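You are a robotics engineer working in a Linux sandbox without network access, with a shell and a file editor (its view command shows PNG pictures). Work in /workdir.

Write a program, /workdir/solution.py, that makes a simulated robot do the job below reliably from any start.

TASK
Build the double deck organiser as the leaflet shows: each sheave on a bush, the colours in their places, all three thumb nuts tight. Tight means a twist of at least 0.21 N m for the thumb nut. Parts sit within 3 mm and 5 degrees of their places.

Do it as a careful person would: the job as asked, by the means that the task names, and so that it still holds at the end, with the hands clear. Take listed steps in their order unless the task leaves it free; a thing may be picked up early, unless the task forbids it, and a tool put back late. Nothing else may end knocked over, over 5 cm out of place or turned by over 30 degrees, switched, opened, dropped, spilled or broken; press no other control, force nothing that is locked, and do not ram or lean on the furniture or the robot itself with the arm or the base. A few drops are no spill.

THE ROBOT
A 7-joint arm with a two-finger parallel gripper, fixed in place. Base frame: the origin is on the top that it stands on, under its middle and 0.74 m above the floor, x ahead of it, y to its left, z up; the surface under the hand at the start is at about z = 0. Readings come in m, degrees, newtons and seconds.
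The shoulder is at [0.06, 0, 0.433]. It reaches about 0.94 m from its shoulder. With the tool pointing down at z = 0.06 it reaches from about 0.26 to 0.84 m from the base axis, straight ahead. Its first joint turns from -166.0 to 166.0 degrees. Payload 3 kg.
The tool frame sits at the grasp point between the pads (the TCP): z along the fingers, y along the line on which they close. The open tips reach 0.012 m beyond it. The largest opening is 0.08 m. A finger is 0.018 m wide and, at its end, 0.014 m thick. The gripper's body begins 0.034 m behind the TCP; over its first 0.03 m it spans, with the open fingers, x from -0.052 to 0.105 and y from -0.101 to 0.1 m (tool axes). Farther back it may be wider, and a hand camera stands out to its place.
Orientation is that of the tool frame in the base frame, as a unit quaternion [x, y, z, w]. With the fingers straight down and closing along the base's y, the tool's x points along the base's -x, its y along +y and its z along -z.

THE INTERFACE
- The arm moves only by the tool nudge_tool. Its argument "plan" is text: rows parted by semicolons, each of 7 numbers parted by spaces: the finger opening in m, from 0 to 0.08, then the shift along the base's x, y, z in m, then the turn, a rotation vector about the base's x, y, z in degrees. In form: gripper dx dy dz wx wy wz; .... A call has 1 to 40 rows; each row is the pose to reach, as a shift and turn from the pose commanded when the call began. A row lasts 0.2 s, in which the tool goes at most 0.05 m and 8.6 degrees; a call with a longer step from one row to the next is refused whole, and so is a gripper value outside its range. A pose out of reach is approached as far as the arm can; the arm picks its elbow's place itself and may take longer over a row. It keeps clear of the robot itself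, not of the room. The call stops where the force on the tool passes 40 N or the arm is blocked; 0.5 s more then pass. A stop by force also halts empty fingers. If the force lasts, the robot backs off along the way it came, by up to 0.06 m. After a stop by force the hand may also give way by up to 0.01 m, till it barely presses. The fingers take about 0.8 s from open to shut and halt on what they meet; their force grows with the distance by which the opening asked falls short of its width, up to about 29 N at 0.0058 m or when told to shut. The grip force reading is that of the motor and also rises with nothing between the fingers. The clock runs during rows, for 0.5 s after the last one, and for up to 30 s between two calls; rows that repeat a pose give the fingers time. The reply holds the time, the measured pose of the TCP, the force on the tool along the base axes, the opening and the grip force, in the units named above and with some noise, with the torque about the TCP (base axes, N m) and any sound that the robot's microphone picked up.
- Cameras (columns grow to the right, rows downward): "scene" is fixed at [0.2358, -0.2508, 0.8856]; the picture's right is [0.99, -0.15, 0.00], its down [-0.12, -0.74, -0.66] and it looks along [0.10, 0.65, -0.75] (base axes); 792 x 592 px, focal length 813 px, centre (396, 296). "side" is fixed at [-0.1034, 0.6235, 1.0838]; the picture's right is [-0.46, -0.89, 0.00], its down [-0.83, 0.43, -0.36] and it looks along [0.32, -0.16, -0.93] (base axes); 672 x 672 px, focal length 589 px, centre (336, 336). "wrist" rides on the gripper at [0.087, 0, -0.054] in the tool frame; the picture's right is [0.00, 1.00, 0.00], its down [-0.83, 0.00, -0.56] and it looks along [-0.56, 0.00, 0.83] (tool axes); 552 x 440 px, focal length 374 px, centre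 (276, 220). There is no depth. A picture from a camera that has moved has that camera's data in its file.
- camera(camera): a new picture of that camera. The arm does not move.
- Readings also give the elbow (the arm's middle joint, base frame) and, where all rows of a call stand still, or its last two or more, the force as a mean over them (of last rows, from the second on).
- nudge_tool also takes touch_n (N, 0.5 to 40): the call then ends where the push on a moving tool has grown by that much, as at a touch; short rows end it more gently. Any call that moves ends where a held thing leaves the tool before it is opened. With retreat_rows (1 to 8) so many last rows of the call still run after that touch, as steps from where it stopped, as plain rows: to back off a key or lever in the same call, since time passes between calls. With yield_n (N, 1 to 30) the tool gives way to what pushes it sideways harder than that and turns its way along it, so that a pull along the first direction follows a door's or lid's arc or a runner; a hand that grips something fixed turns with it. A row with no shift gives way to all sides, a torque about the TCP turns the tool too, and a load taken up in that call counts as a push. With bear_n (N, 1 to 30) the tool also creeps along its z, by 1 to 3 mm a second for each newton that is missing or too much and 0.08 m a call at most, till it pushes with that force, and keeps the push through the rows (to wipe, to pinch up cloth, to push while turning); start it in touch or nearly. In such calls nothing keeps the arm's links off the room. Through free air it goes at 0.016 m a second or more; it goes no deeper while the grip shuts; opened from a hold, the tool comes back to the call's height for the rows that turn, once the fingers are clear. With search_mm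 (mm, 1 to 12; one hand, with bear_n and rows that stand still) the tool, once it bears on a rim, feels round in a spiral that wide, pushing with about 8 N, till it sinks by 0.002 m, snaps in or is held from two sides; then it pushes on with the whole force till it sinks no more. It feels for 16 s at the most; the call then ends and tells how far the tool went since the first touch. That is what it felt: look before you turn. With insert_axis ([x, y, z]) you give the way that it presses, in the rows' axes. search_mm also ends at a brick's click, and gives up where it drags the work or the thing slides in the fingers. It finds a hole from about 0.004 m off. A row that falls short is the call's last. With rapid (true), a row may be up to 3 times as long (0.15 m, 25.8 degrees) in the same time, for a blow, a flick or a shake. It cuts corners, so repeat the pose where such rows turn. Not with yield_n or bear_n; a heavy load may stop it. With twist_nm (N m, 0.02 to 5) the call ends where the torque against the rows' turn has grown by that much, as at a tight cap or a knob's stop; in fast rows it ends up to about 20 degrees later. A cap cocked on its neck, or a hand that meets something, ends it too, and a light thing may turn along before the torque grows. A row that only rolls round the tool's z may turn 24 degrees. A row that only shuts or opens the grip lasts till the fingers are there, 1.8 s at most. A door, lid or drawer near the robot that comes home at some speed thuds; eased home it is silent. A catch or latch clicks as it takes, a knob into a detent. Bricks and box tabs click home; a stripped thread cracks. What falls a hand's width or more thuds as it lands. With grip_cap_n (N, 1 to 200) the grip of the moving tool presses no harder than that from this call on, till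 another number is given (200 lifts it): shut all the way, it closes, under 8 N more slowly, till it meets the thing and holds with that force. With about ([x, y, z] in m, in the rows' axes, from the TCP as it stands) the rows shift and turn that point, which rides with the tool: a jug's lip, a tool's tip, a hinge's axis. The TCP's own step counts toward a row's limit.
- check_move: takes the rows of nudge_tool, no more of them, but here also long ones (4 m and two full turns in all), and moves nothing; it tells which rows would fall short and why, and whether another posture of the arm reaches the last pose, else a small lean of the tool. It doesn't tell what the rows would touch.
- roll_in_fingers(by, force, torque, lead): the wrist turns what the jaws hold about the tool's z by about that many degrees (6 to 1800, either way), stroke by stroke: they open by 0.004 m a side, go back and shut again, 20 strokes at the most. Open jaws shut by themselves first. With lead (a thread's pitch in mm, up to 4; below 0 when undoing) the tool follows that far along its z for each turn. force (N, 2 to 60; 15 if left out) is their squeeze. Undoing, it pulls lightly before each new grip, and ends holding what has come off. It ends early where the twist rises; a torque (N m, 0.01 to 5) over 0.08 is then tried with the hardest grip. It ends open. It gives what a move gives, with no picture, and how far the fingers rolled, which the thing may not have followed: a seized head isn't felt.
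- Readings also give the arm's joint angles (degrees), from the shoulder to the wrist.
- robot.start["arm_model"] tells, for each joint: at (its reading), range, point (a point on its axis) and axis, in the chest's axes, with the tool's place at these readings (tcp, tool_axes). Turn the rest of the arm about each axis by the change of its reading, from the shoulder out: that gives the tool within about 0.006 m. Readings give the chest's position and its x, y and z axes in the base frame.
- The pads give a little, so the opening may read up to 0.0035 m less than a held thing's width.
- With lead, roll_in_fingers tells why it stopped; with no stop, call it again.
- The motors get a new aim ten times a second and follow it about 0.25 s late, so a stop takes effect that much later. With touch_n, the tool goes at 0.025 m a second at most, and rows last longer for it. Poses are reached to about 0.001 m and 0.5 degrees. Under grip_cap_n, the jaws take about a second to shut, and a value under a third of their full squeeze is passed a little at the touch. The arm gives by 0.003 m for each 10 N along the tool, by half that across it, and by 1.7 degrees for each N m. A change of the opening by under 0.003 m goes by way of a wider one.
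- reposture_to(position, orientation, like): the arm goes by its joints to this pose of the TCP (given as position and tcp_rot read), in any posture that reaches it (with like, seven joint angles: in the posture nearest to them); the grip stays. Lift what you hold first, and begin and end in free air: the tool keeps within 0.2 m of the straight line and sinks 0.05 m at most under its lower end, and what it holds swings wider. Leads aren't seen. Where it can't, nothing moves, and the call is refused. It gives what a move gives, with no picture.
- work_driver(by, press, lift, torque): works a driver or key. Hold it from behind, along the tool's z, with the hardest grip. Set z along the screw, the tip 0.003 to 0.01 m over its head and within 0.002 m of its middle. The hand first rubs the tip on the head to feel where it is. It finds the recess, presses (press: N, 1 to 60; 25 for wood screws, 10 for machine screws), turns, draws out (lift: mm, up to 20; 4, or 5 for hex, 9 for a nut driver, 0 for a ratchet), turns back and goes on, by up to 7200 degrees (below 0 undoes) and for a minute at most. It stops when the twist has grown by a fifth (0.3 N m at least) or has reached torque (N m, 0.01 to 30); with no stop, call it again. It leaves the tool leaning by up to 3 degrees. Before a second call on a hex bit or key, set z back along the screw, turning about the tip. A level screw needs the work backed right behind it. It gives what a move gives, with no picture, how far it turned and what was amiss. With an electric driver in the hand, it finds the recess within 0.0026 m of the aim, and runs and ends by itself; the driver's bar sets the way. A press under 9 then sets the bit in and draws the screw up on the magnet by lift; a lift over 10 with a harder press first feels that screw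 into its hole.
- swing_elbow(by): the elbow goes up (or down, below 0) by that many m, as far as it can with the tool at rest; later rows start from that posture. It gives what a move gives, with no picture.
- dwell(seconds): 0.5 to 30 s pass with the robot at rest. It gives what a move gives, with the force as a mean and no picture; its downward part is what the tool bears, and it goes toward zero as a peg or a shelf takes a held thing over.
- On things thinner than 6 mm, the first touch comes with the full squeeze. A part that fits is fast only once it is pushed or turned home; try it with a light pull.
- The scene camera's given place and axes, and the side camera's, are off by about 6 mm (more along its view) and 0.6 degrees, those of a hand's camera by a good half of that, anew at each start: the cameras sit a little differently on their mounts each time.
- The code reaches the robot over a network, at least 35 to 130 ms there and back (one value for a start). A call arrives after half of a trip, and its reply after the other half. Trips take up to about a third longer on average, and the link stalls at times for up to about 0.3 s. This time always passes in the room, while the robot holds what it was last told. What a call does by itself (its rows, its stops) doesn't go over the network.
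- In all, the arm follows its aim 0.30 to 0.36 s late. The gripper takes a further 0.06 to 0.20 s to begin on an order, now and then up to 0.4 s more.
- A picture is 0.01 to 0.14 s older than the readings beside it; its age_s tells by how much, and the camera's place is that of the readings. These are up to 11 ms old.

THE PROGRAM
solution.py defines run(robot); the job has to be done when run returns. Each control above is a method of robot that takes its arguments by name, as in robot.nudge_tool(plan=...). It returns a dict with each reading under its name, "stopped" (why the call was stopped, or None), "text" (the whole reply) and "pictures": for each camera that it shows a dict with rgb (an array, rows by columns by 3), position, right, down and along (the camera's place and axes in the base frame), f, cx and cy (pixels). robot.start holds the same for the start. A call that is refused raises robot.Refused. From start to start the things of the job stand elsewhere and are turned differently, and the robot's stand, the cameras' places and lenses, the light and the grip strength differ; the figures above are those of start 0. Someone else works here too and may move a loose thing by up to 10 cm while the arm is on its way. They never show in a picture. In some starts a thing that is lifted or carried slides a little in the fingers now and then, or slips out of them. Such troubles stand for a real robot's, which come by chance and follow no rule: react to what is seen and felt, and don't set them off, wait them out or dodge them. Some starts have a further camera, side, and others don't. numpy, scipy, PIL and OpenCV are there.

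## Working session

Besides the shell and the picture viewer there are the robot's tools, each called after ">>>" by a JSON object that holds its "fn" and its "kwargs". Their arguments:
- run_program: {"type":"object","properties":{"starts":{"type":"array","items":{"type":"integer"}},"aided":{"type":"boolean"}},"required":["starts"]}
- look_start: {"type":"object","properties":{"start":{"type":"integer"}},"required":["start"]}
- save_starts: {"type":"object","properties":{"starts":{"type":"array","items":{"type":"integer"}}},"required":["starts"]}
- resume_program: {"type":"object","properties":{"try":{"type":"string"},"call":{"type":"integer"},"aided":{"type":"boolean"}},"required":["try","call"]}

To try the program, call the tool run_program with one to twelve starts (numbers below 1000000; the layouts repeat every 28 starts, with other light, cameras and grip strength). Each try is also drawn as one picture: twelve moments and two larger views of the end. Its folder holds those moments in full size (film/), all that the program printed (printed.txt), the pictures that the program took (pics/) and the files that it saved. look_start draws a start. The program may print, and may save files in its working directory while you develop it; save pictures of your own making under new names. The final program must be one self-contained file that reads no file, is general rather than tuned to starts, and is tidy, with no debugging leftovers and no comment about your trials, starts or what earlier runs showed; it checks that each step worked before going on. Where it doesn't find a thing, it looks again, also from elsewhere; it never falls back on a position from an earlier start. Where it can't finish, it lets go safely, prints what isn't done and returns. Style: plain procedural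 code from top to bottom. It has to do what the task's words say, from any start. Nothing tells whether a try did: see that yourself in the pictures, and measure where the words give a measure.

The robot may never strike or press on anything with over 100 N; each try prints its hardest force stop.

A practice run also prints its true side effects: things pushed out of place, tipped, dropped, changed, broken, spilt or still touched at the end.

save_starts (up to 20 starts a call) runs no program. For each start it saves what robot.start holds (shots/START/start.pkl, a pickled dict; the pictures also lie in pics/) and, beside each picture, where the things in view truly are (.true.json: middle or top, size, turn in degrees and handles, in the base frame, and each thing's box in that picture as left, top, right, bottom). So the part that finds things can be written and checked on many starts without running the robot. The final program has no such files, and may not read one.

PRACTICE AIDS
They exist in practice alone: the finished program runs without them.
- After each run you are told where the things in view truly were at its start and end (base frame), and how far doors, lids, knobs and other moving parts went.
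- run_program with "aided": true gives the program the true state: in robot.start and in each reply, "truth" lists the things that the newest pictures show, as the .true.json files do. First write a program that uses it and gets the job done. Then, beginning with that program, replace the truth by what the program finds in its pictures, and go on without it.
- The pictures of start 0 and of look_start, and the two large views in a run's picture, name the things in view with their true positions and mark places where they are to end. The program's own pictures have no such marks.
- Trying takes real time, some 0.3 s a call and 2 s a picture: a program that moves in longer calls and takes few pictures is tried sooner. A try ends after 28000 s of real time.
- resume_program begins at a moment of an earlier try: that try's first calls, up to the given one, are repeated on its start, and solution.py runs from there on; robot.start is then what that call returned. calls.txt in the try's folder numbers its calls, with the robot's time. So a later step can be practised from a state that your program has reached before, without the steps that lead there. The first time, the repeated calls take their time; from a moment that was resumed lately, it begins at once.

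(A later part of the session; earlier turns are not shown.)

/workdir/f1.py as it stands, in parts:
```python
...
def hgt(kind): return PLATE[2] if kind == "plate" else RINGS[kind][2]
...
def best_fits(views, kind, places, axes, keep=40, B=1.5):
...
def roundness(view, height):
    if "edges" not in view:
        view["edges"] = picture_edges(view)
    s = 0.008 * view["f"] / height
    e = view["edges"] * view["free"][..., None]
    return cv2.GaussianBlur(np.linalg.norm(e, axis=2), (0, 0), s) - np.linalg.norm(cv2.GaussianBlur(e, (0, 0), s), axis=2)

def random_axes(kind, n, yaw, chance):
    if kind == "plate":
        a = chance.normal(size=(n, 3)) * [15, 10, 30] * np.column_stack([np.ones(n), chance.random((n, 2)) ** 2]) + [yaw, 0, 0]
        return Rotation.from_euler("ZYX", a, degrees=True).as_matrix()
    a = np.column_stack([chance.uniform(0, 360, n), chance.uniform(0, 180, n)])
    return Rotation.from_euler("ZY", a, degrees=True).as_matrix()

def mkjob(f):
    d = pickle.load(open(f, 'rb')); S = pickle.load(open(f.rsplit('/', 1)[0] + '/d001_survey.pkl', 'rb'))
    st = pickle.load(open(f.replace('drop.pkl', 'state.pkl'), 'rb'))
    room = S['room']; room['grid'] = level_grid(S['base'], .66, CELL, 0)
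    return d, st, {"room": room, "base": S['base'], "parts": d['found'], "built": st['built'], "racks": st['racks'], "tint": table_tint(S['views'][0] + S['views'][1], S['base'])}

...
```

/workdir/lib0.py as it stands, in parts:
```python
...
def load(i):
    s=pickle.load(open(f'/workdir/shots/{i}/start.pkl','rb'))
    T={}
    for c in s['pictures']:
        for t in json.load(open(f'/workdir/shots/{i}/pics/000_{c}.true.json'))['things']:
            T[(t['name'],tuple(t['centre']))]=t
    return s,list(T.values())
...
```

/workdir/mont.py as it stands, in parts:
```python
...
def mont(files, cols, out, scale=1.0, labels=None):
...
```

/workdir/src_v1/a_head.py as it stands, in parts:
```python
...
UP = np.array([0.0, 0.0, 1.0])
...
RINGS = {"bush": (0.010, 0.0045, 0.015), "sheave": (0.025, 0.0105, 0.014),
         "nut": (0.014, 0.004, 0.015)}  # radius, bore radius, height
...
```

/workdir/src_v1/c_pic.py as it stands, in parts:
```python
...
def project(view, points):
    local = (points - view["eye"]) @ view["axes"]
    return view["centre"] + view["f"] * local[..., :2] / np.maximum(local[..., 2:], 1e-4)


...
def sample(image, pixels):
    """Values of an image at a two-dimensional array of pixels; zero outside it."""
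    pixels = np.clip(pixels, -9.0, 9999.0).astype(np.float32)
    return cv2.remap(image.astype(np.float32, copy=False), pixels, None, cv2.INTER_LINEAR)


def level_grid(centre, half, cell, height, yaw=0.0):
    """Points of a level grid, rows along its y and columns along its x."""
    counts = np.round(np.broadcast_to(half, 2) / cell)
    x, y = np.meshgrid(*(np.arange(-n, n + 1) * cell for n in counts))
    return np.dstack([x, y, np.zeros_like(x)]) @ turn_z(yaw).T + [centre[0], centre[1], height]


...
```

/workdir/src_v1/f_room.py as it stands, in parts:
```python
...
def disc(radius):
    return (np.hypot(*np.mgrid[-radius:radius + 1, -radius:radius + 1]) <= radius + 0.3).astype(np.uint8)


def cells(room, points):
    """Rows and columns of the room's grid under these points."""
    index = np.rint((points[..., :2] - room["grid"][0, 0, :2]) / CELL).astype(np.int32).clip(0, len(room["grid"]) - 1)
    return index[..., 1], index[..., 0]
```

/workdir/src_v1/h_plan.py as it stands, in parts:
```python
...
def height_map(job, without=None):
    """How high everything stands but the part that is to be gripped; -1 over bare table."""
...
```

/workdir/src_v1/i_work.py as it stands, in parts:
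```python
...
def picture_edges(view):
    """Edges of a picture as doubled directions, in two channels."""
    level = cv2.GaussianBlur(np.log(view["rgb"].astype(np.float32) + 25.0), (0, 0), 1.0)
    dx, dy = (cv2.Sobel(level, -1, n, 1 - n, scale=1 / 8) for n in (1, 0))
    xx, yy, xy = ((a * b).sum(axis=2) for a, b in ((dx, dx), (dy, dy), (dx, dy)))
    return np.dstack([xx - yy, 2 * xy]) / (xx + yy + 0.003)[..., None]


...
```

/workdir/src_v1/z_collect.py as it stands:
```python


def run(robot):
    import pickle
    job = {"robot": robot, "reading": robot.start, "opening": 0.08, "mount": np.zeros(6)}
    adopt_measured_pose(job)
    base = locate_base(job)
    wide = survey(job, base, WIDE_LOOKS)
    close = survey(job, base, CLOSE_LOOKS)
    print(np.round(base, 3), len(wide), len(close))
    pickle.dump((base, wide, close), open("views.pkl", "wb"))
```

```bash
cd /workdir; cat f1.py; cat src/z_dev.py src/z_collect.py dev.py
```

```text
from dev import *
COLLAR = (0.009, 0.005)
def hgt(kind): return PLATE[2] if kind == "plate" else RINGS[kind][2]
def edge_model(kind, side):
    top = hgt(kind) / 2 - CHAMFERS[kind]
    if kind == "plate":
        lines, flanks = [(*plate_outline(), top)], np.zeros((0, 3))
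    else:
        radius, bore, _ = RINGS[kind]
        near, far, inner = top, -top, radius
        if kind == "nut":
            near, far, inner = (top, COLLAR[1] - top, radius) if side > 0 else (top - COLLAR[1], -top, COLLAR[0])
        rim, normals = circle(radius - 0.0004, 24)
        lines = [(*circle(bore + 0.0002, 24), top), (*circle(inner - 0.0004, 18), top), (rim, normals, near), (rim[normals.real > 0.1], normals[normals.real > 0.1], far)]
        flanks = np.array([[0.0, y, z] for y in (-radius, radius) for z in np.linspace(near, far, 6)[1:-1]])
    points = np.concatenate([*(np.column_stack([p.real, p.imag, np.full(len(p), z)]) for p, _, z in lines), flanks])
    tangents = np.concatenate([*(np.column_stack([-n.imag, n.real, 0 * n.real]) for _, n, _ in lines), UP + 0 * flanks])
    return np.float32([points, tangents])

def edge_match(view, kind, places, axes, blur=0.0):
    if "edges" not in view:
        view["edges"] = picture_edges(view)
    field = cv2.GaussianBlur(view["edges"], (0, 0), blur) if blur else view["edges"]
    eye = view["eye"] - places
    side = np.where((eye * axes[..., 2]).sum(axis=1) > 0, 1, -1)
    z = axes[..., 2] * side[:, None]
    y = np.cross(z, axes[..., 0] if kind == "plate" else eye)
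    y /= np.linalg.norm(y, axis=1, keepdims=True)
    frames = np.float32(np.stack([np.cross(y, z), y, z], axis=1) @ view["axes"])
    model = np.array([edge_model(kind, -1), edge_model(kind, 1)])[(side > 0) * 1]
    points, tangents = model[:, 0] @ frames - np.float32(eye @ view["axes"])[:, None], model[:, 1] @ frames
    flat = points[..., :2] / points[..., 2:].clip(1e-4)
    run = tangents[..., :2] - flat * tangents[..., 2:]
    u, v = run[..., 0], run[..., 1]
    length = np.hypot(u, v) + 1e-6
    pixels = np.float32(view["centre"]) + np.float32(view["f"]) * flat
    seen, field = sample(view["free"], pixels), sample(field, pixels)
    return (seen * (field[..., 0] * (v * v - u * u) - field[..., 1] * 2 * u * v) / length).sum(axis=1), (seen * length).sum(axis=1)

def pose_scores(views, kind, places, axes, blur=0.0):
    out = []
    for n in range(0, len(places), 4000):
        s, w = np.sum([edge_match(v, kind, places[n:n + 4000], axes[n:n + 4000], blur) for v in views], axis=0)
        out.append(s / w.clip(50 * min(len(views),2)))
    return np.concatenate(out)

def best_fits(views, kind, places, axes, keep=40, B=1.5):
    chance = np.random.default_rng(0)
    order = np.argsort(-pose_scores(views, kind, places, axes, B))
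    places, axes = places[order], axes[order]
    _, first = np.unique(np.column_stack([places / 0.01, 1.5 * axes[..., 2]]).round(), axis=0, return_index=True)
    places, axes = places[np.sort(first)[:keep]], axes[np.sort(first)[:keep]]
    lever = np.array([0.02, 0.09, 0.09]) if kind == "plate" else RINGS[kind][0]
    for spread in 0.003 * 0.78 ** np.arange(14):
        steps = chance.normal(size=(len(places), 100, 6)) * spread * (chance.random((len(places), 100, 6)) < 0.5)
        steps[:, 0] = 0.0
        if kind == "plate": steps[..., 0] *= 3
        moved = places[:, None] + steps[..., :3] @ axes.transpose(0, 2, 1)
        turned = axes[:, None] @ Rotation.from_rotvec((steps[..., 3:] / lever).reshape(-1, 3)).as_matrix().reshape(-1, 100, 3, 3)
        scores = pose_scores(views, kind, moved.reshape(-1, 3), turned.reshape(-1, 3, 3), B * (spread > 0.0012)).reshape(-1, 100)
        best = np.arange(len(places)), scores.argmax(axis=1)
        places, axes = moved[best], turned[best]
    order = np.argsort(-scores[best])
    return places[order], axes[order], scores[best][order]

def roundness(view, height):
    if "edges" not in view:
        view["edges"] = picture_edges(view)
    s = 0.008 * view["f"] / height
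    e = view["edges"] * view["free"][..., None]
    return cv2.GaussianBlur(np.linalg.norm(e, axis=2), (0, 0), s) - np.linalg.norm(cv2.GaussianBlur(e, (0, 0), s), axis=2)

def random_axes(kind, n, yaw, chance):
    if kind == "plate":
        a = chance.normal(size=(n, 3)) * [15, 10, 30] * np.column_stack([np.ones(n), chance.random((n, 2)) ** 2]) + [yaw, 0, 0]
        return Rotation.from_euler("ZYX", a, degrees=True).as_matrix()
    a = np.column_stack([chance.uniform(0, 360, n), chance.uniform(0, 180, n)])
    return Rotation.from_euler("ZY", a, degrees=True).as_matrix()

def mkjob(f):
    d = pickle.load(open(f, 'rb')); S = pickle.load(open(f.rsplit('/', 1)[0] + '/d001_survey.pkl', 'rb'))
    st = pickle.load(open(f.replace('drop.pkl', 'state.pkl'), 'rb'))
    room = S['room']; room['grid'] = level_grid(S['base'], .66, CELL, 0)
    return d, st, {"room": room, "base": S['base'], "parts": d['found'], "built": st['built'], "racks": st['racks'], "tint": table_tint(S['views'][0] + S['views'][1], S['base'])}

if __name__ == "__main__":
    import sys
    np.set_printoptions(suppress=True, precision=3)
    cases = pickle.load(open('v/cases.pkl', 'rb'))
    for k in range(int(sys.argv[1]), len(cases), int(sys.argv[2])):
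        d, st, job = mkjob(cases[k]); far, near = d['views']; t = d['true']; c = np.array(t['centre']); kind = d['name'].split()[-1]
        chance = np.random.default_rng(1); t0 = time.time()
        known = [p['at'] + hgt(p['kind']) / 2 * UP for p in job['parts']] + st['dropped'][:-1] + [b.mean(axis=0) for b in st['built'][5:]]
        known = np.array(known)
        half = 0.07 if kind == "plate" else 0.26
        grid = level_grid(d['place'], half, 0.004, 0.0).reshape(-1, 3)
        heights = height_map(job)
        top = cv2.dilate(heights.clip(0), disc(15))
        ok = job['room']['open'][cells(job['room'], grid)]
        grid = grid[ok]
        vox = (grid[:, None] + np.arange(hgt(kind) / 2, 0.09, 0.004)[:, None] * UP)
        good = vox[..., 2] < top[cells(job['room'], grid)][:, None] + (0.02 if kind == "plate" else RINGS[kind][0] + 0.004)
        if kind != "plate":
            r = []
            for v in far:
                px = project(v, vox); r.append(np.where(sample(v['free'], px) > 0.99, sample(roundness(v, np.linalg.norm(v['eye'] - [*d['place'][:2], 0])), px), np.nan))
            r = np.array(r); cnt = np.isfinite(r).sum(axis=0)
            r = np.nan_to_num(r, nan=9).min(axis=0) * (cnt > 1)
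            vox, r = vox[good], r[good]
            r[np.linalg.norm(vox[:, None] - known, axis=2).min(axis=1) < 0.012] = 0
            order = np.argsort(-r); vox = vox[order]
            rank = np.argmax(np.linalg.norm(vox - c, axis=1) < 0.005)
            vox = vox[:8000]
        else:
            vox = vox[good]; rank = 0
        n = 200000
        P, A, S = best_fits(far, kind, vox[chance.integers(len(vox), size=n)] + chance.uniform(-.002, .002, (n, 3)), random_axes(kind, n, job['base'][2], chance))
        keep = np.linalg.norm(P[:, None] - known, axis=2).min(axis=1) > (0.004 if kind == "plate" else 0.009)
        P, A, S = P[keep], A[keep], S[keep]
        err = np.linalg.norm(P - c, axis=1); t1 = time.time()
        hit = err < 0.008
        n = 20000
        P2, A2, S2 = best_fits(near, kind, c + [0.003, -0.002, 0] + chance.uniform(-.01, .01, (n, 3)), random_axes(kind, n, t['yaw'], chance), 12)
        print(k, d['name'][:6], 'tilt', t['tilt'], 'seedrank', rank, 'true %.2f false %.2f' % (S[hit].max(initial=0), S[~hit].max(initial=0)), 'OK' if hit[0] else 'MISS',
              '| near %.2f' % S2[0], np.round(1e3 * (P2[0] - c)).astype(int), 'tilt %.0f' % np.degrees(np.arccos(A2[0, 2, 2])), 't %.0f %.0f' % (t1 - t0, time.time() - t1), flush=True)


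# ---- dev only
import pickle as _pickle, time as _time
np.set_printoptions(suppress=True)
_N = [0]
_LOG = []
def trace(job, tag, **k):
    _N[0] += 1
    big = {a: b for a, b in k.items() if a in ("view", "views", "room", "found", "part", "seen", "offset", "mount")}
    if big:
        def slim(v): return {a: b for a, b in v.items() if a not in ("table", "telling", "edges")}
        if "view" in big: big["view"] = slim(big["view"])
        if "views" in big: big["views"] = [[slim(v) for v in g] for g in big["views"]]
        if "room" in big: big["room"] = {a: (b.astype(np.float32) if b.dtype == float else b) for a, b in big["room"].items() if a != "grid"}
        _pickle.dump(dict(k, **big, truth=job["robot"].truth), open(f"d{_N[0]:03d}_{tag}.pkl", "wb"))
    print(f"#{_N[0]} {tag}", *(f"{a}={b}" for a, b in k.items() if a not in big), file=_LOG[0], flush=True)

class _Proxy:
    def __init__(s, r):
        s.r = r; s.start = r.start; s.Refused = r.Refused; s.n = 0; s.truth = r.start.get("truth"); s.t0 = _time.time()
    def __getattr__(s, name):
        f = getattr(s.r, name)
        def call(**k):
            s.n += 1
            r = f(**k)
            if isinstance(r, dict) and r.get("truth"): s.truth = r["truth"]
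            if name == "check_move":
                t = r if isinstance(r, str) else r.get("text")
                if "fall short" in t: print(f"  {s.n} check {t[:160]}", file=_LOG[0], flush=True)
            elif name != "camera":
                o = {a: b for a, b in k.items() if a != "plan"}
                rows = k.get("plan", "").count(";") + 1
                print(f"  {s.n} {name[:5]} {rows} {o or ''} t{r['clock']:.0f}/{_time.time() - s.t0:.0f} {r['position']} F{r['force']} o{r['opening']} j7 {r['joint angles'][6]:.0f} el {r['elbow'][2]:.2f}",
                      (r["stopped"] or "").replace("the force on the tool changed by as much as was asked; the commanded pose now lies on the row's line, as far along as the tool got","TOUCH"), *[f"{a}={r[a]}" for a in r if "sound" in a or "heard" in a], "OUT" * ("out of reach" in r["text"]), file=_LOG[0], flush=True)
            return r
        return call

_run = run
def run(robot):
    _LOG.append(open("log.txt", "w"))
    _run(_Proxy(robot))


def run(robot):
    _LOG.append(open("log.txt", "w"))
    robot = _Proxy(robot)
    steps = [(name, stud, seat) for names, seat in LAYERS for name, stud in zip(names, STUDS if len(names) == 3 else [0.0])]
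    job = {"robot": robot, "reading": robot.start, "opening": 0.08, "mount": np.zeros(6), "steps": steps, "held": None, "lost": None}
    adopt_measured_pose(job)
    global trace
    full = trace
    get_to_know(job)
    trace = lambda job, tag, **k: full(job, tag, **{a: b for a, b in k.items() if a not in ("view", "views", "found", "part", "seen", "offset")})
    seed = int(abs(robot.start["joint angles"][0] * 10 + robot.start["joint angles"][6] * 130))
    rng = np.random.default_rng(seed)
    if seed % 2:
        for _ in range(6):
            if fit(job, *steps[0]): steps.pop(0)
    names = [s[0] for s in steps if s[0] not in ("middle plate", "cover plate")]
    rng.shuffle(names)
    names = names[:9]
    names.insert(int(rng.integers(0, 4)), "middle plate"); names.insert(int(rng.integers(5, 10)), "cover plate")
    for name in names:
        try:
            part = nearest_part(job, name, job["base"], 0.1)
            if not (part and pick(job, part)):
                job["held"] = None; continue
            src = job["pose"][:3].copy()
            stud = on_base(job["base"], [0.0 if "plate" in name else rng.choice(STUDS), 0, 0.115])
            d = np.linalg.norm((src - stud)[:2])
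            back = min(d, rng.choice([rng.uniform(0, 0.05), rng.uniform(0.02, 0.2)]))
            place = stud + (src - stud) * [1, 1, 0] / d * back
            yaw = job["pose"][3] + (rng.uniform(-15, 15) if "plate" in name else 0)
            tilt = rng.uniform(-25, 35) if rng.random() < 0.4 and "plate" not in name else 0.0
            if not travel(job, np.r_[place, yaw, tilt]): continue
            before = robot.truth
            job["held"] = None
            set_fingers(job, 0.08)
            far = look_round(job, place * [1, 1, 0], 0.32, 3)
            key = {"bush": "axle bush", "nut": "thumb nut"}.get(name, name)
            known = [p["at"] for p in job["parts"]] + job.setdefault("dropped", []) + [on_base(job["base"], [s, 0, 0]) for s in STUDS if seed % 2 and name == "bush"]
            cand = [t for t in robot.truth if t["name"] == key and ("plate" in name or "sheave" in name or not any(np.linalg.norm(np.subtract(t["centre"], k)[:2]) < 0.008 for k in known))]
            t = min(cand, key=lambda t: np.linalg.norm(np.subtract(t["centre"], place))) if cand else None
            near = []
            if t:
                c = np.array(t["centre"]); job["dropped"].append(c)
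                odd = min(t["tilt"], 180 - t["tilt"]) > 2 or c[2] > 0.01
                if odd: near = look_round(job, c * [1, 1, 0], 0.18 + c[2], 3)
            full(job, "drop", name=name, views=[far, near], found=job["parts"], true=t, place=np.round(place, 3))
            _pickle.dump({"built": job["built"], "racks": job["racks"], "dropped": job["dropped"]}, open(f"d{_N[0]:03d}_state.pkl", "wb"))
        except robot.Refused as e:
            print("refused", e)
import glob,pickle,time,json,os
for f in sorted(glob.glob('/workdir/src/[a-y]_*.py')): exec(open(f).read())
from lib0 import load
from mont import mont
def datasets():
    D={}
    for f in sorted(glob.glob('/workdir/runs/*/views.pkl')):
        D[int(f.split('start')[1].split('/')[0])]=f
    return D
```

```bash
cd /workdir; cat mont.py; python3 - <<'E'
import pickle,numpy as np
cases=pickle.load(open('v/cases.pkl','rb'))
for k,f in enumerate(cases):
    d=pickle.load(open(f,'rb')); t=d['true']
    print(k,f.split('/')[1][4:],d['name'],np.round(t['centre'],3),t['tilt'],len(d['views'][0]),len(d['views'][1]),'dist %.2f'%np.linalg.norm(np.subtract(t['centre'],d['place'])[:2]))
E
```

```text
import cv2, numpy as np, sys
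def mont(files, cols, out, scale=1.0, labels=None):
    ims=[cv2.imread(f) if isinstance(f,str) else f for f in files]
    ims=[cv2.resize(i,None,fx=scale,fy=scale,interpolation=cv2.INTER_AREA if scale<1 else cv2.INTER_CUBIC) for i in ims]
    h=max(i.shape[0] for i in ims); w=max(i.shape[1] for i in ims)
    rows=(len(ims)+cols-1)//cols
    M=np.zeros((rows*h,cols*w,3),np.uint8)
    for k,i in enumerate(ims):
        i=i.copy()
        cv2.putText(i,str(labels[k] if labels else k),(4,18),0,0.6,(0,255,255),2)
        M[k//cols*h:k//cols*h+i.shape[0],k%cols*w:k%cols*w+i.shape[1]]=i
    cv2.imwrite(out,M)
0 start10 middle plate [0.269 0.455 0.018] 177 3 3 dist 0.05
1 start10 bush [0.238 0.379 0.024] 94 3 3 dist 0.07
2 start10 black sheave [0.209 0.456 0.027] 0 3 3 dist 0.01
3 start10 nut [0.295 0.386 0.03 ] 0 3 3 dist 0.01
4 start10 cover plate [0.323 0.424 0.081] 0 3 3 dist 0.00
5 start11 middle plate [0.375 0.425 0.081] 0 3 3 dist 0.00
6 start11 bush [0.292 0.536 0.01 ] 90 3 3 dist 0.04
7 start11 yellow sheave [0.366 0.471 0.091] 0 3 3 dist 0.01
8 start11 bush [0.362 0.376 0.044] 0 3 3 dist 0.00
9 start11 black sheave [0.309 0.439 0.013] 180 3 3 dist 0.05
10 start11 nut [0.257 0.441 0.028] 0 3 3 dist 0.00
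11 start11 bush [0.31  0.389 0.014] 180 3 3 dist 0.03
12 start12 middle plate [0.218 0.427 0.017] 0 3 3 dist 0.00
13 start12 red sheave [0.397 0.294 0.018] 29 3 3 dist 0.05
14 start12 bush [0.29  0.461 0.01 ] 90 3 3 dist 0.04
15 start12 nut [0.355 0.439 0.03 ] 0 3 3 dist 0.00
16 start17 nut [0.206 0.735 0.014] 94 3 3 dist 0.27
17 start17 bush [0.214 0.281 0.01 ] 90 3 3 dist 0.14
18 start17 middle plate [0.24  0.46  0.021] 11 3 3 dist 0.00
19 start17 bush [0.153 0.518 0.01 ] 90 3 3 dist 0.06
20 start17 blue sheave [0.389 0.458 0.044] 179 3 3 dist 0.02
21 start17 yellow sheave [0.322 0.32  0.017] 26 3 3 dist 0.03
22 start17 nut [0.32  0.427 0.02 ] 95 3 3 dist 0.02
23 start18 yellow sheave [0.365 0.392 0.029] 0 3 3 dist 0.00
24 start18 middle plate [0.216 0.425 0.017] 0 3 3 dist 0.00
25 start18 bush [0.291 0.44  0.01 ] 90 3 3 dist 0.06
26 start18 bush [0.287 0.412 0.01 ] 90 3 3 dist 0.04
27 start18 nut [0.436 0.384 0.014] 90 3 3 dist 0.03
28 start18 nut [0.357 0.517 0.03 ] 0 3 3 dist 0.00
29 start18 blue sheave [0.317 0.333 0.016] 23 3 3 dist 0.07
30 start18 red sheave [0.309 0.378 0.015] 19 3 3 dist 0.11
31 start22 middle plate [0.262 0.425 0.023] 0 3 3 dist 0.00
32 start22 yellow sheave [0.331 0.372 0.023] 50 3 3 dist 0.03
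33 start22 black sheave [0.314 0.369 0.024] 51 3 3 dist 0.01
34 start22 bush [0.294 0.443 0.01 ] 90 3 3 dist 0.06
35 start24 middle plate [0.28  0.425 0.023] 0 3 3 dist 0.00
36 start24 green sheave [0.308 0.415 0.024] 129 3 3 dist 0.03
37 start24 bush [0.424 0.334 0.023] 11 3 3 dist 0.01
38 start24 yellow sheave [0.327 0.301 0.017] 154 3 3 dist 0.03
39 start24 blue sheave [0.264 0.207 0.025] 90 3 3 dist 0.14
40 start8 bush [0.394 0.435 0.03 ] 0 3 3 dist 0.00
41 start8 bush [0.363 0.384 0.03 ] 0 3 3 dist 0.00
42 start8 nut [0.323 0.438 0.015] 137 3 3 dist 0.04
43 start8 bush [0.351 0.625 0.01 ] 90 3 3 dist 0.01
44 start8 red sheave [0.283 0.346 0.021] 39 3 3 dist 0.08
45 start8 white sheave [0.377 0.225 0.015] 19 3 3 dist 0.01
46 start8 yellow sheave [0.223 0.381 0.027] 0 3 3 dist 0.00
```

```bash
cd /workdir; cat > f2.py <<'E'
from f1 import *
import sys
np.set_printoptions(suppress=True, precision=3)
cases = pickle.load(open('v/cases.pkl', 'rb'))
ks=[1,6,14,17,19,22,25,26,27,34,42,43][int(sys.argv[1])::2]
for k in ks:
    d, st, job = mkjob(cases[k]); far, near = d['views']; t = d['true']; c = np.array(t['centre']); kind = d['name'].split()[-1]
    chance = np.random.default_rng(1)
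    known = np.array([p['at'] + hgt(p['kind']) / 2 * UP for p in job['parts']] + st['dropped'][:-1] + [b.mean(axis=0) for b in st['built'][5:]])
    grid = level_grid(d['place'], .26, 0.004, 0.0).reshape(-1, 3)
    heights = height_map(job); top = cv2.dilate(heights.clip(0), disc(15))
    grid = grid[job['room']['open'][cells(job['room'], grid)]]
    vox = (grid[:, None] + np.arange(hgt(kind) / 2, 0.09, 0.004)[:, None] * UP)
    good = vox[..., 2] < top[cells(job['room'], grid)][:, None] + RINGS[kind][0] + 0.004
    r = []
    for v in far:
        px = project(v, vox); r.append(np.where(sample(v['free'], px) > 0.99, sample(roundness(v, np.linalg.norm(v['eye'] - [*d['place'][:2], 0])), px), np.nan))
    r = np.array(r); cnt = np.isfinite(r).sum(axis=0)
    r = np.nan_to_num(r, nan=9).min(axis=0) * (cnt > 1)
    vox, r = vox[good], r[good]
    r[np.linalg.norm(vox[:, None] - known, axis=2).min(axis=1) < 0.012] = 0
    vox = vox[np.argsort(-r)][:8000]; n=200000
    P, A, S = best_fits(far, kind, vox[chance.integers(len(vox), size=n)] + chance.uniform(-.002, .002, (n, 3)), random_axes(kind, n, job['base'][2], chance))
    keep = np.linalg.norm(P[:, None] - known, axis=2).min(axis=1) > 0.009
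    P,A,S=P[keep],A[keep],S[keep]
    pickle.dump((P,A,S),open(f'v/fp{k}.pkl','wb'))
    ims=[];lab=[]
    sel=[]
    for i in range(len(P)):
        if all(np.linalg.norm(P[i]-P[j])>.008 for j in sel) and np.linalg.norm(P[i]-c)>.008: sel.append(i)
    for p,l in [(c,f'{k} true')]+[(P[i],'%.2f z%.0f'%(S[i],1e3*P[i][2])) for i in sel[:3]]:
        for v in far:
            px=project(v,p); im=cv2.getRectSubPix(v['rgb'][...,::-1].copy(),(60,60),tuple(map(float,px)))
            ims.append(im); lab.append(l if v is far[0] else '')
    mont(ims,12,f'v/fp{k}.png',2.0,lab)
E
(python3 f2.py 0 & python3 f2.py 1; wait); python3 -c "
from mont import mont
mont([f'v/fp{k}.png' for k in [1,6,14,17,19,22,25,26,27,34,42,43]],1,'v/fp.png',1.0,['']*12)"
```

```text
(no output)
```

View /workdir/v/fp.png

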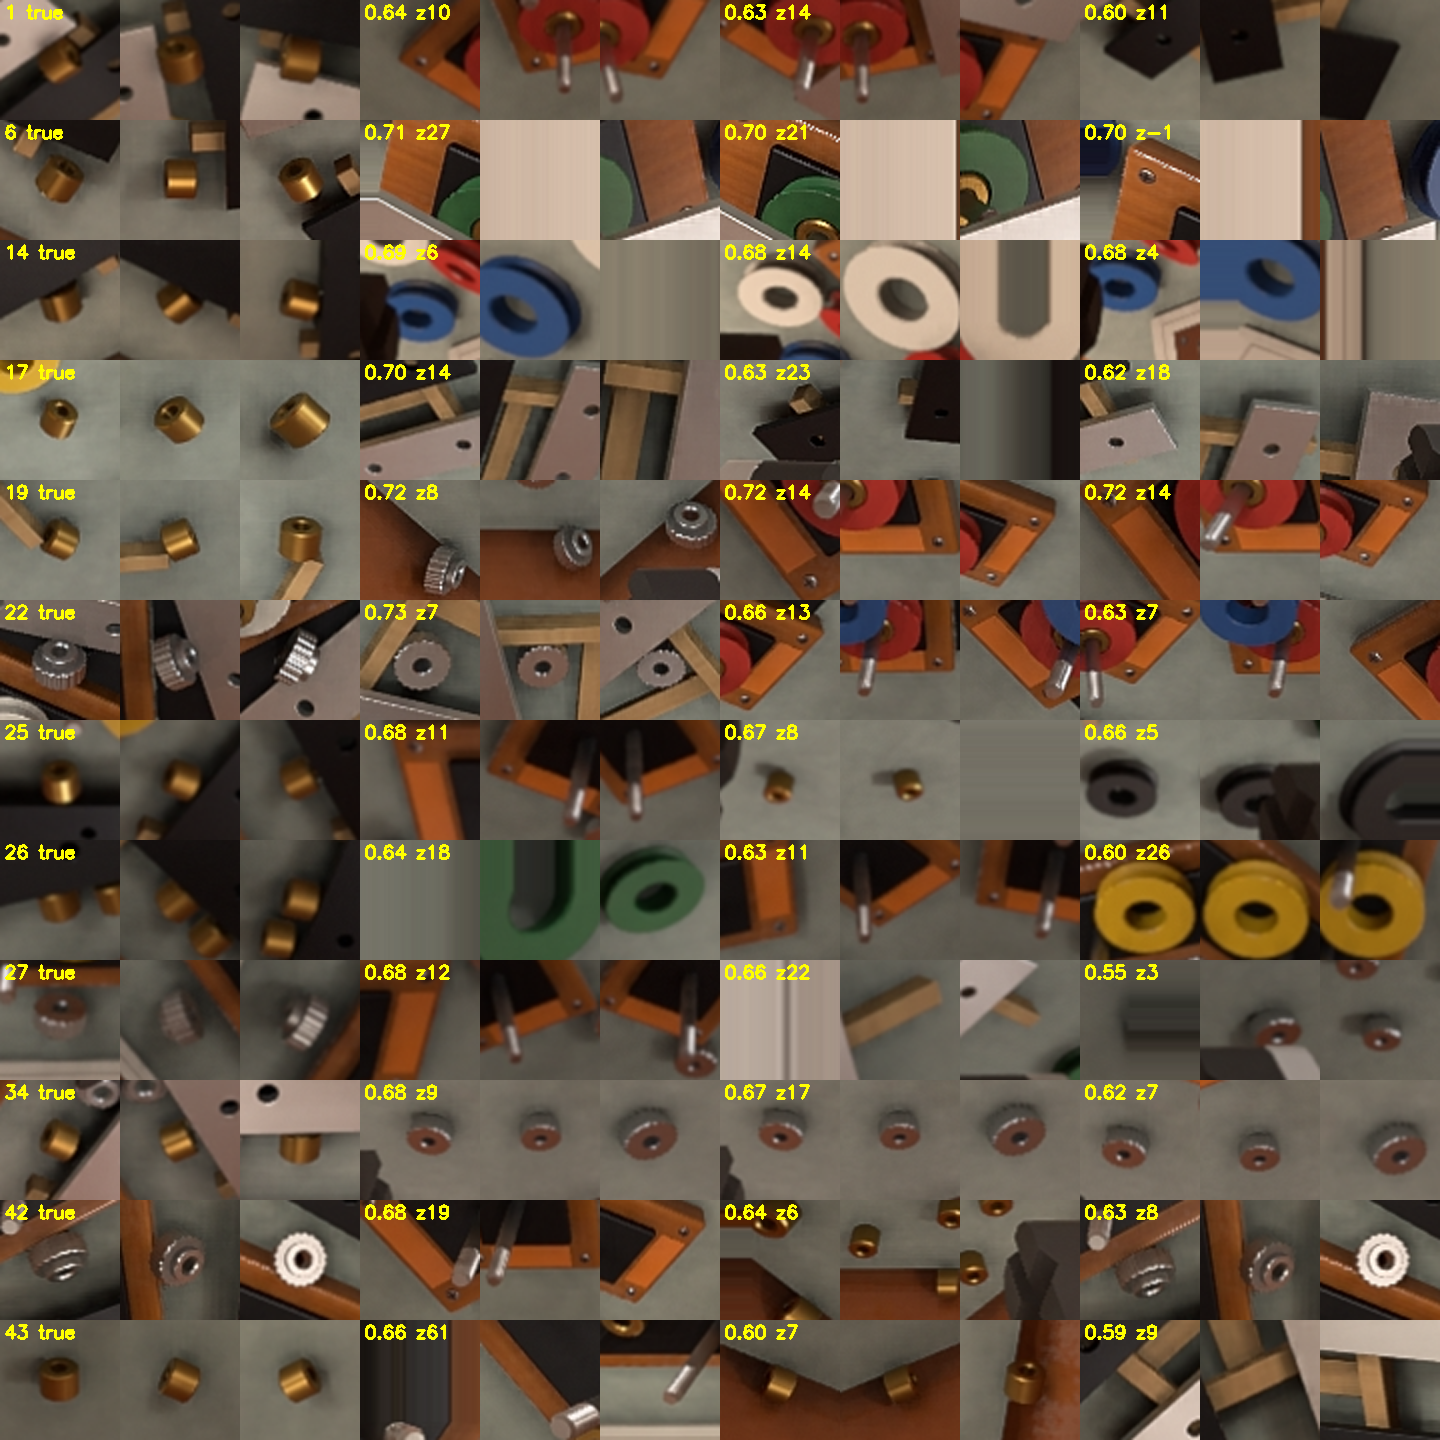

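```bash
cd /workdir; cat > f3.py <<'E'
from f1 import *
import sys
np.set_printoptions(suppress=True, precision=3)
def short_edges(view, reach):
    e = picture_edges(view)
    z = e[...,0]+1j*e[...,1]
    wide = cv2.GaussianBlur(e,(0,0),1.2)
    w = wide[...,0]+1j*wide[...,1]
    unit = w/(abs(w)+1e-6)
    along = 1j*np.sqrt(unit)
    rows, columns = np.mgrid[:e.shape[0], :e.shape[1]]
    px = columns+1j*rows
    def goes(d):
        p = px+d*along
        f = sample(wide, np.dstack([p.real,p.imag]))
        return (f[...,0]*unit.real+f[...,1]*unit.imag)/(abs(w)+0.1)
    on = np.maximum(np.minimum(goes(reach),goes(reach/2)), np.minimum(goes(-reach),goes(-reach/2))).clip(0,1)
    return (e*(1-on)[...,None]).astype(np.float32)
cases = pickle.load(open('v/cases.pkl', 'rb'))
ks=[1,6,14,17,19,22,25,26,27,34,42,43][int(sys.argv[1])::2]
for k in ks:
    d, st, job = mkjob(cases[k]); far, near = d['views']; t = d['true']; c = np.array(t['centre']); kind = d['name'].split()[-1]
    for v in far: v['edges']=short_edges(v, 2.0*RINGS[kind][0]*v['f']/np.linalg.norm(v['eye'] - [*d['place'][:2], 0]))
    chance = np.random.default_rng(1)
    known = np.array([p['at'] + hgt(p['kind']) / 2 * UP for p in job['parts']] + st['dropped'][:-1] + [b.mean(axis=0) for b in st['built'][5:]])
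    grid = level_grid(d['place'], .26, 0.004, 0.0).reshape(-1, 3)
    heights = height_map(job); top = cv2.dilate(heights.clip(0), disc(15))
    grid = grid[job['room']['open'][cells(job['room'], grid)]]
    vox = (grid[:, None] + np.arange(hgt(kind) / 2, 0.09, 0.004)[:, None] * UP)
    good = vox[..., 2] < top[cells(job['room'], grid)][:, None] + RINGS[kind][0] + 0.004
    r = []
    for v in far:
        px = project(v, vox); r.append(np.where(sample(v['free'], px) > 0.99, sample(roundness(v, np.linalg.norm(v['eye'] - [*d['place'][:2], 0])), px), np.nan))
    r = np.array(r); cnt = np.isfinite(r).sum(axis=0)
    r = np.nan_to_num(r, nan=9).min(axis=0) * (cnt > 1)
    vox, r = vox[good], r[good]
    r[np.linalg.norm(vox[:, None] - known, axis=2).min(axis=1) < 0.012] = 0
    vox = vox[np.argsort(-r)]; rank=np.argmax(np.linalg.norm(vox - c, axis=1) < 0.005); vox=vox[:8000]; n=200000
    P, A, S = best_fits(far, kind, vox[chance.integers(len(vox), size=n)] + chance.uniform(-.002, .002, (n, 3)), random_axes(kind, n, job['base'][2], chance))
    keep = np.linalg.norm(P[:, None] - known, axis=2).min(axis=1) > 0.009
    P,A,S=P[keep],A[keep],S[keep]
    ims=[];lab=[]
    sel=[]
    for i in range(len(P)):
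        if all(np.linalg.norm(P[i]-P[j])>.008 for j in sel) and np.linalg.norm(P[i]-c)>.008: sel.append(i)
    hit=np.linalg.norm(P-c,axis=1)<.008
    for p,l in [(c,f'{k} %.2f'%S[hit].max(initial=0))]+[(P[i],'%.2f z%.0f'%(S[i],1e3*P[i][2])) for i in sel[:3]]:
        for v in far:
            px=project(v,p); im=cv2.getRectSubPix(v['rgb'][...,::-1].copy(),(60,60),tuple(map(float,px)))
            ims.append(im); lab.append(l if v is far[0] else '')
    print(k,rank,flush=True)
    mont(ims,12,f'v/fp{k}.png',2.0,lab)
E
(python3 f3.py 0 & python3 f3.py 1; wait); python3 -c "
from mont import mont
mont([f'v/fp{k}.png' for k in [1,6,14,17,19,22,25,26,27,34,42,43]],1,'v/fp.png',1.0,['']*12)"
```

```text
6 9
1 429
17 2
14 54
22 55
19 33
26 55
25 263
34 403
27 555
43 3
42 775
```

View /workdir/v/fp.png

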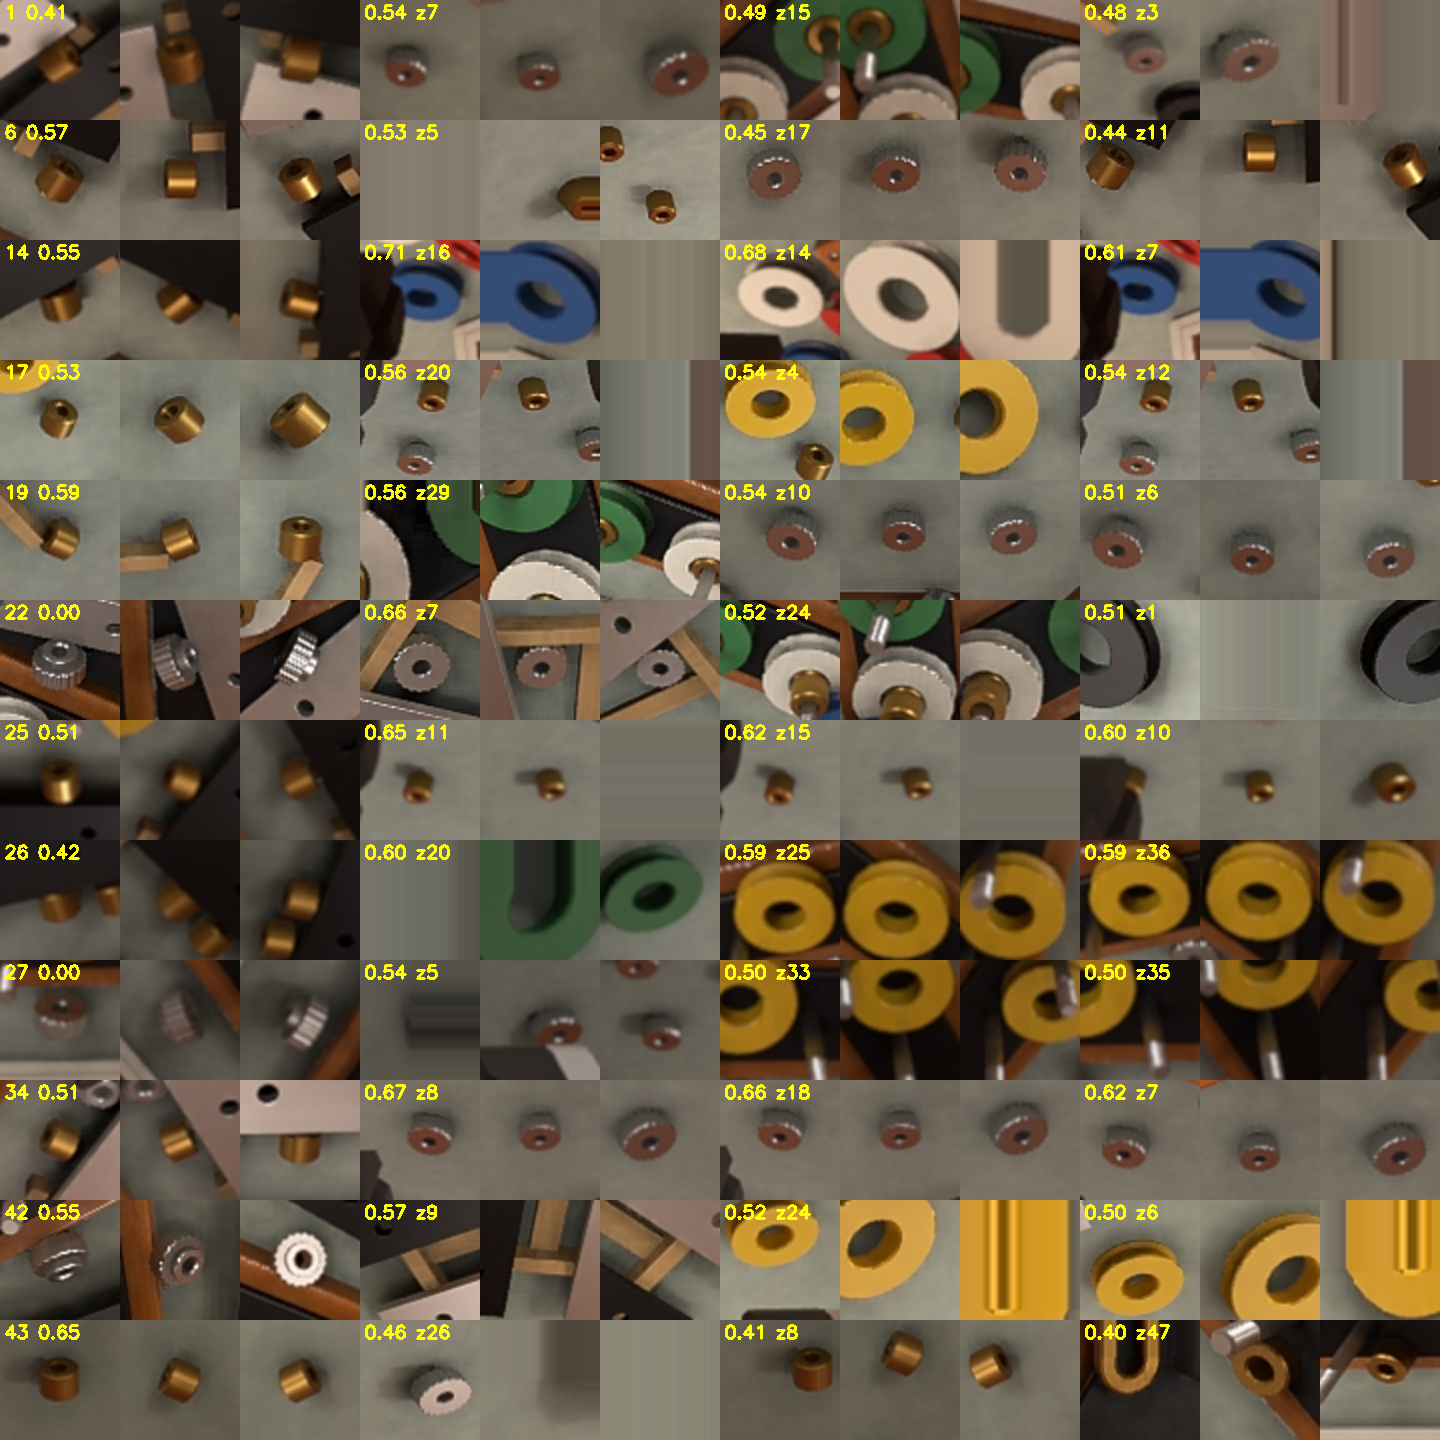

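```bash
cd /workdir; cat t4.py; grep -h " check " runs/017_*/log.txt | sed 's/^ *[0-9]* //' | sed 's/[0-9.]\+/N/g' | sort | uniq -c | sort -rn | head -8; python3 - <<'E'
from f1 import *
cases = pickle.load(open('v/cases.pkl', 'rb'))
ims=[]
for k in (19,22,34):
    d=pickle.load(open(cases[k],'rb')); ims+=[v['rgb'][...,::-1] for v in (d['views'][0][0],d['views'][1][1])]
mont(ims,3,'v/a.png',0.8)
E
```

```text
exec(open('dev.py').read())
d=pickle.load(open('runs/016_start26/d001_survey.pkl','rb')); R=d['room']; P=d['found']; B=d['base']
R['grid']=level_grid(B,.66,CELL,0.)
job={'base':B,'room':R,'parts':P,'racks':[],'built':[],'pose':np.array([0,0,0,0,0.])}
part=min(P,key=lambda p:np.linalg.norm(p['at'][:2]-[.694,-.536]))
print(B,part['at'])
for c in grip_choices(job,part,TILTS,grip_offsets(part,True))[:5]: print(c,arm_strain(c['pose'][None]))
r,c=cells(R,part['at']); print('wall',R['beyond'][r,c]); row=R['fixed'][r]; print('leaflet end',part['at'][0]-R['grid'][r,np.flatnonzero(row>0.1).max(),0], row.max())
def axes6(p): return Rotation.from_euler("ZYX",np.c_[p[:,3],p[:,4]+180,p[:,5]],degrees=True).as_matrix()
def wrist(pos,axes):
    flange = pos - 0.21 * axes[..., 2] - SHOULDER
    inward = -flange + axes[..., 2] * (flange * axes[..., 2]).sum(axis=1, keepdims=True)
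    return np.linalg.norm(flange + 0.088 * inward / np.linalg.norm(inward, axis=1, keepdims=True), axis=1)
H=height_map(job,part); L=with_margins(H); res=[]
for aside in (0,.027,-.027,.0475,-.0475,.052,-.052):
  pts=hand_points(min(.08,.026+2*abs(aside))).astype(np.float32)
  for along in (0,.006,-.006):
    for roll in (0,8,-8,16,-16,24,-24):
      for tilt in (0,4,-4,8,-8,12,-12,16,-16,20,-20,25,-25,30,40,50):
        yaws=np.arange(-180,180,5.)
        p=np.c_[np.zeros((len(yaws),3)),yaws,np.full(len(yaws),tilt),np.full(len(yaws),roll)]
        A=axes6(p); p[:,:3]=part['at']+(0.009 if abs(aside)<.04 else .022)*UP-A@[along,aside,.006]
        W=wrist(p[:,:3],A); g=W<.73
        if not g.any(): continue
        p,A,W=p[g],A[g],W[g]
        w=pts@A.transpose(0,2,1).astype(np.float32)+p[:,None,:3].astype(np.float32)
        lift=(0.003-w[...,2].min(axis=1)).clip(0); w[...,2]+=lift[:,None]
        u=np.ravel_multi_index(cells(R,w),H.shape)
        k=sum((w[...,2]>l.take(u)).all(axis=1) for l in L)*(lift<.005)
        for i in np.nonzero(k)[0]: res.append((round(float(W[i]),3),int(k[i]),aside,along,roll,tilt,round(p[i,3])))
res.sort()
print(len(res),res[:12]); print('  no roll',[r for r in res if r[4]==0][:6]); print('  grip',[r for r in res if abs(r[2])<.04][:6])
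    620 check would fall short: row N, N, N (row N: the arm would meet the robot's body; short by N m and N degrees; another posture of the arm reaches the last pose)
     58 check would fall short: row N, N, N (row N: joint N, N at its end (N is at the shoulder); short by N m and N degrees; another posture of the arm reaches the las
     50 check would fall short: row N, N, N (row N: joint N, N at its end (N is at the shoulder); short by N m and N degrees; another posture of the arm reaches the la
     40 check would fall short: row N, N, N, N (row N: the arm would meet the robot's body; short by N m and N degrees; another posture of the arm reaches the last pos
     39 check would fall short: row N, N (row N: joint N, N at its end (N is at the shoulder); short by N m and N degrees; another posture of the arm reaches the last p
     30 check would fall short: row N, N, N (row N: the arm is stretched; short by N m and N degrees; no clear posture reaches the last pose from here)
     30 check would fall short: row N (row N: the arm is stretched; short by N m and N degrees; no clear posture reaches the last pose from here)
     20 check would fall short: row N, N, N, N (row N: the arm would meet the robot's body; short by N m and N degrees; another posture of the arm reaches the last pose
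```

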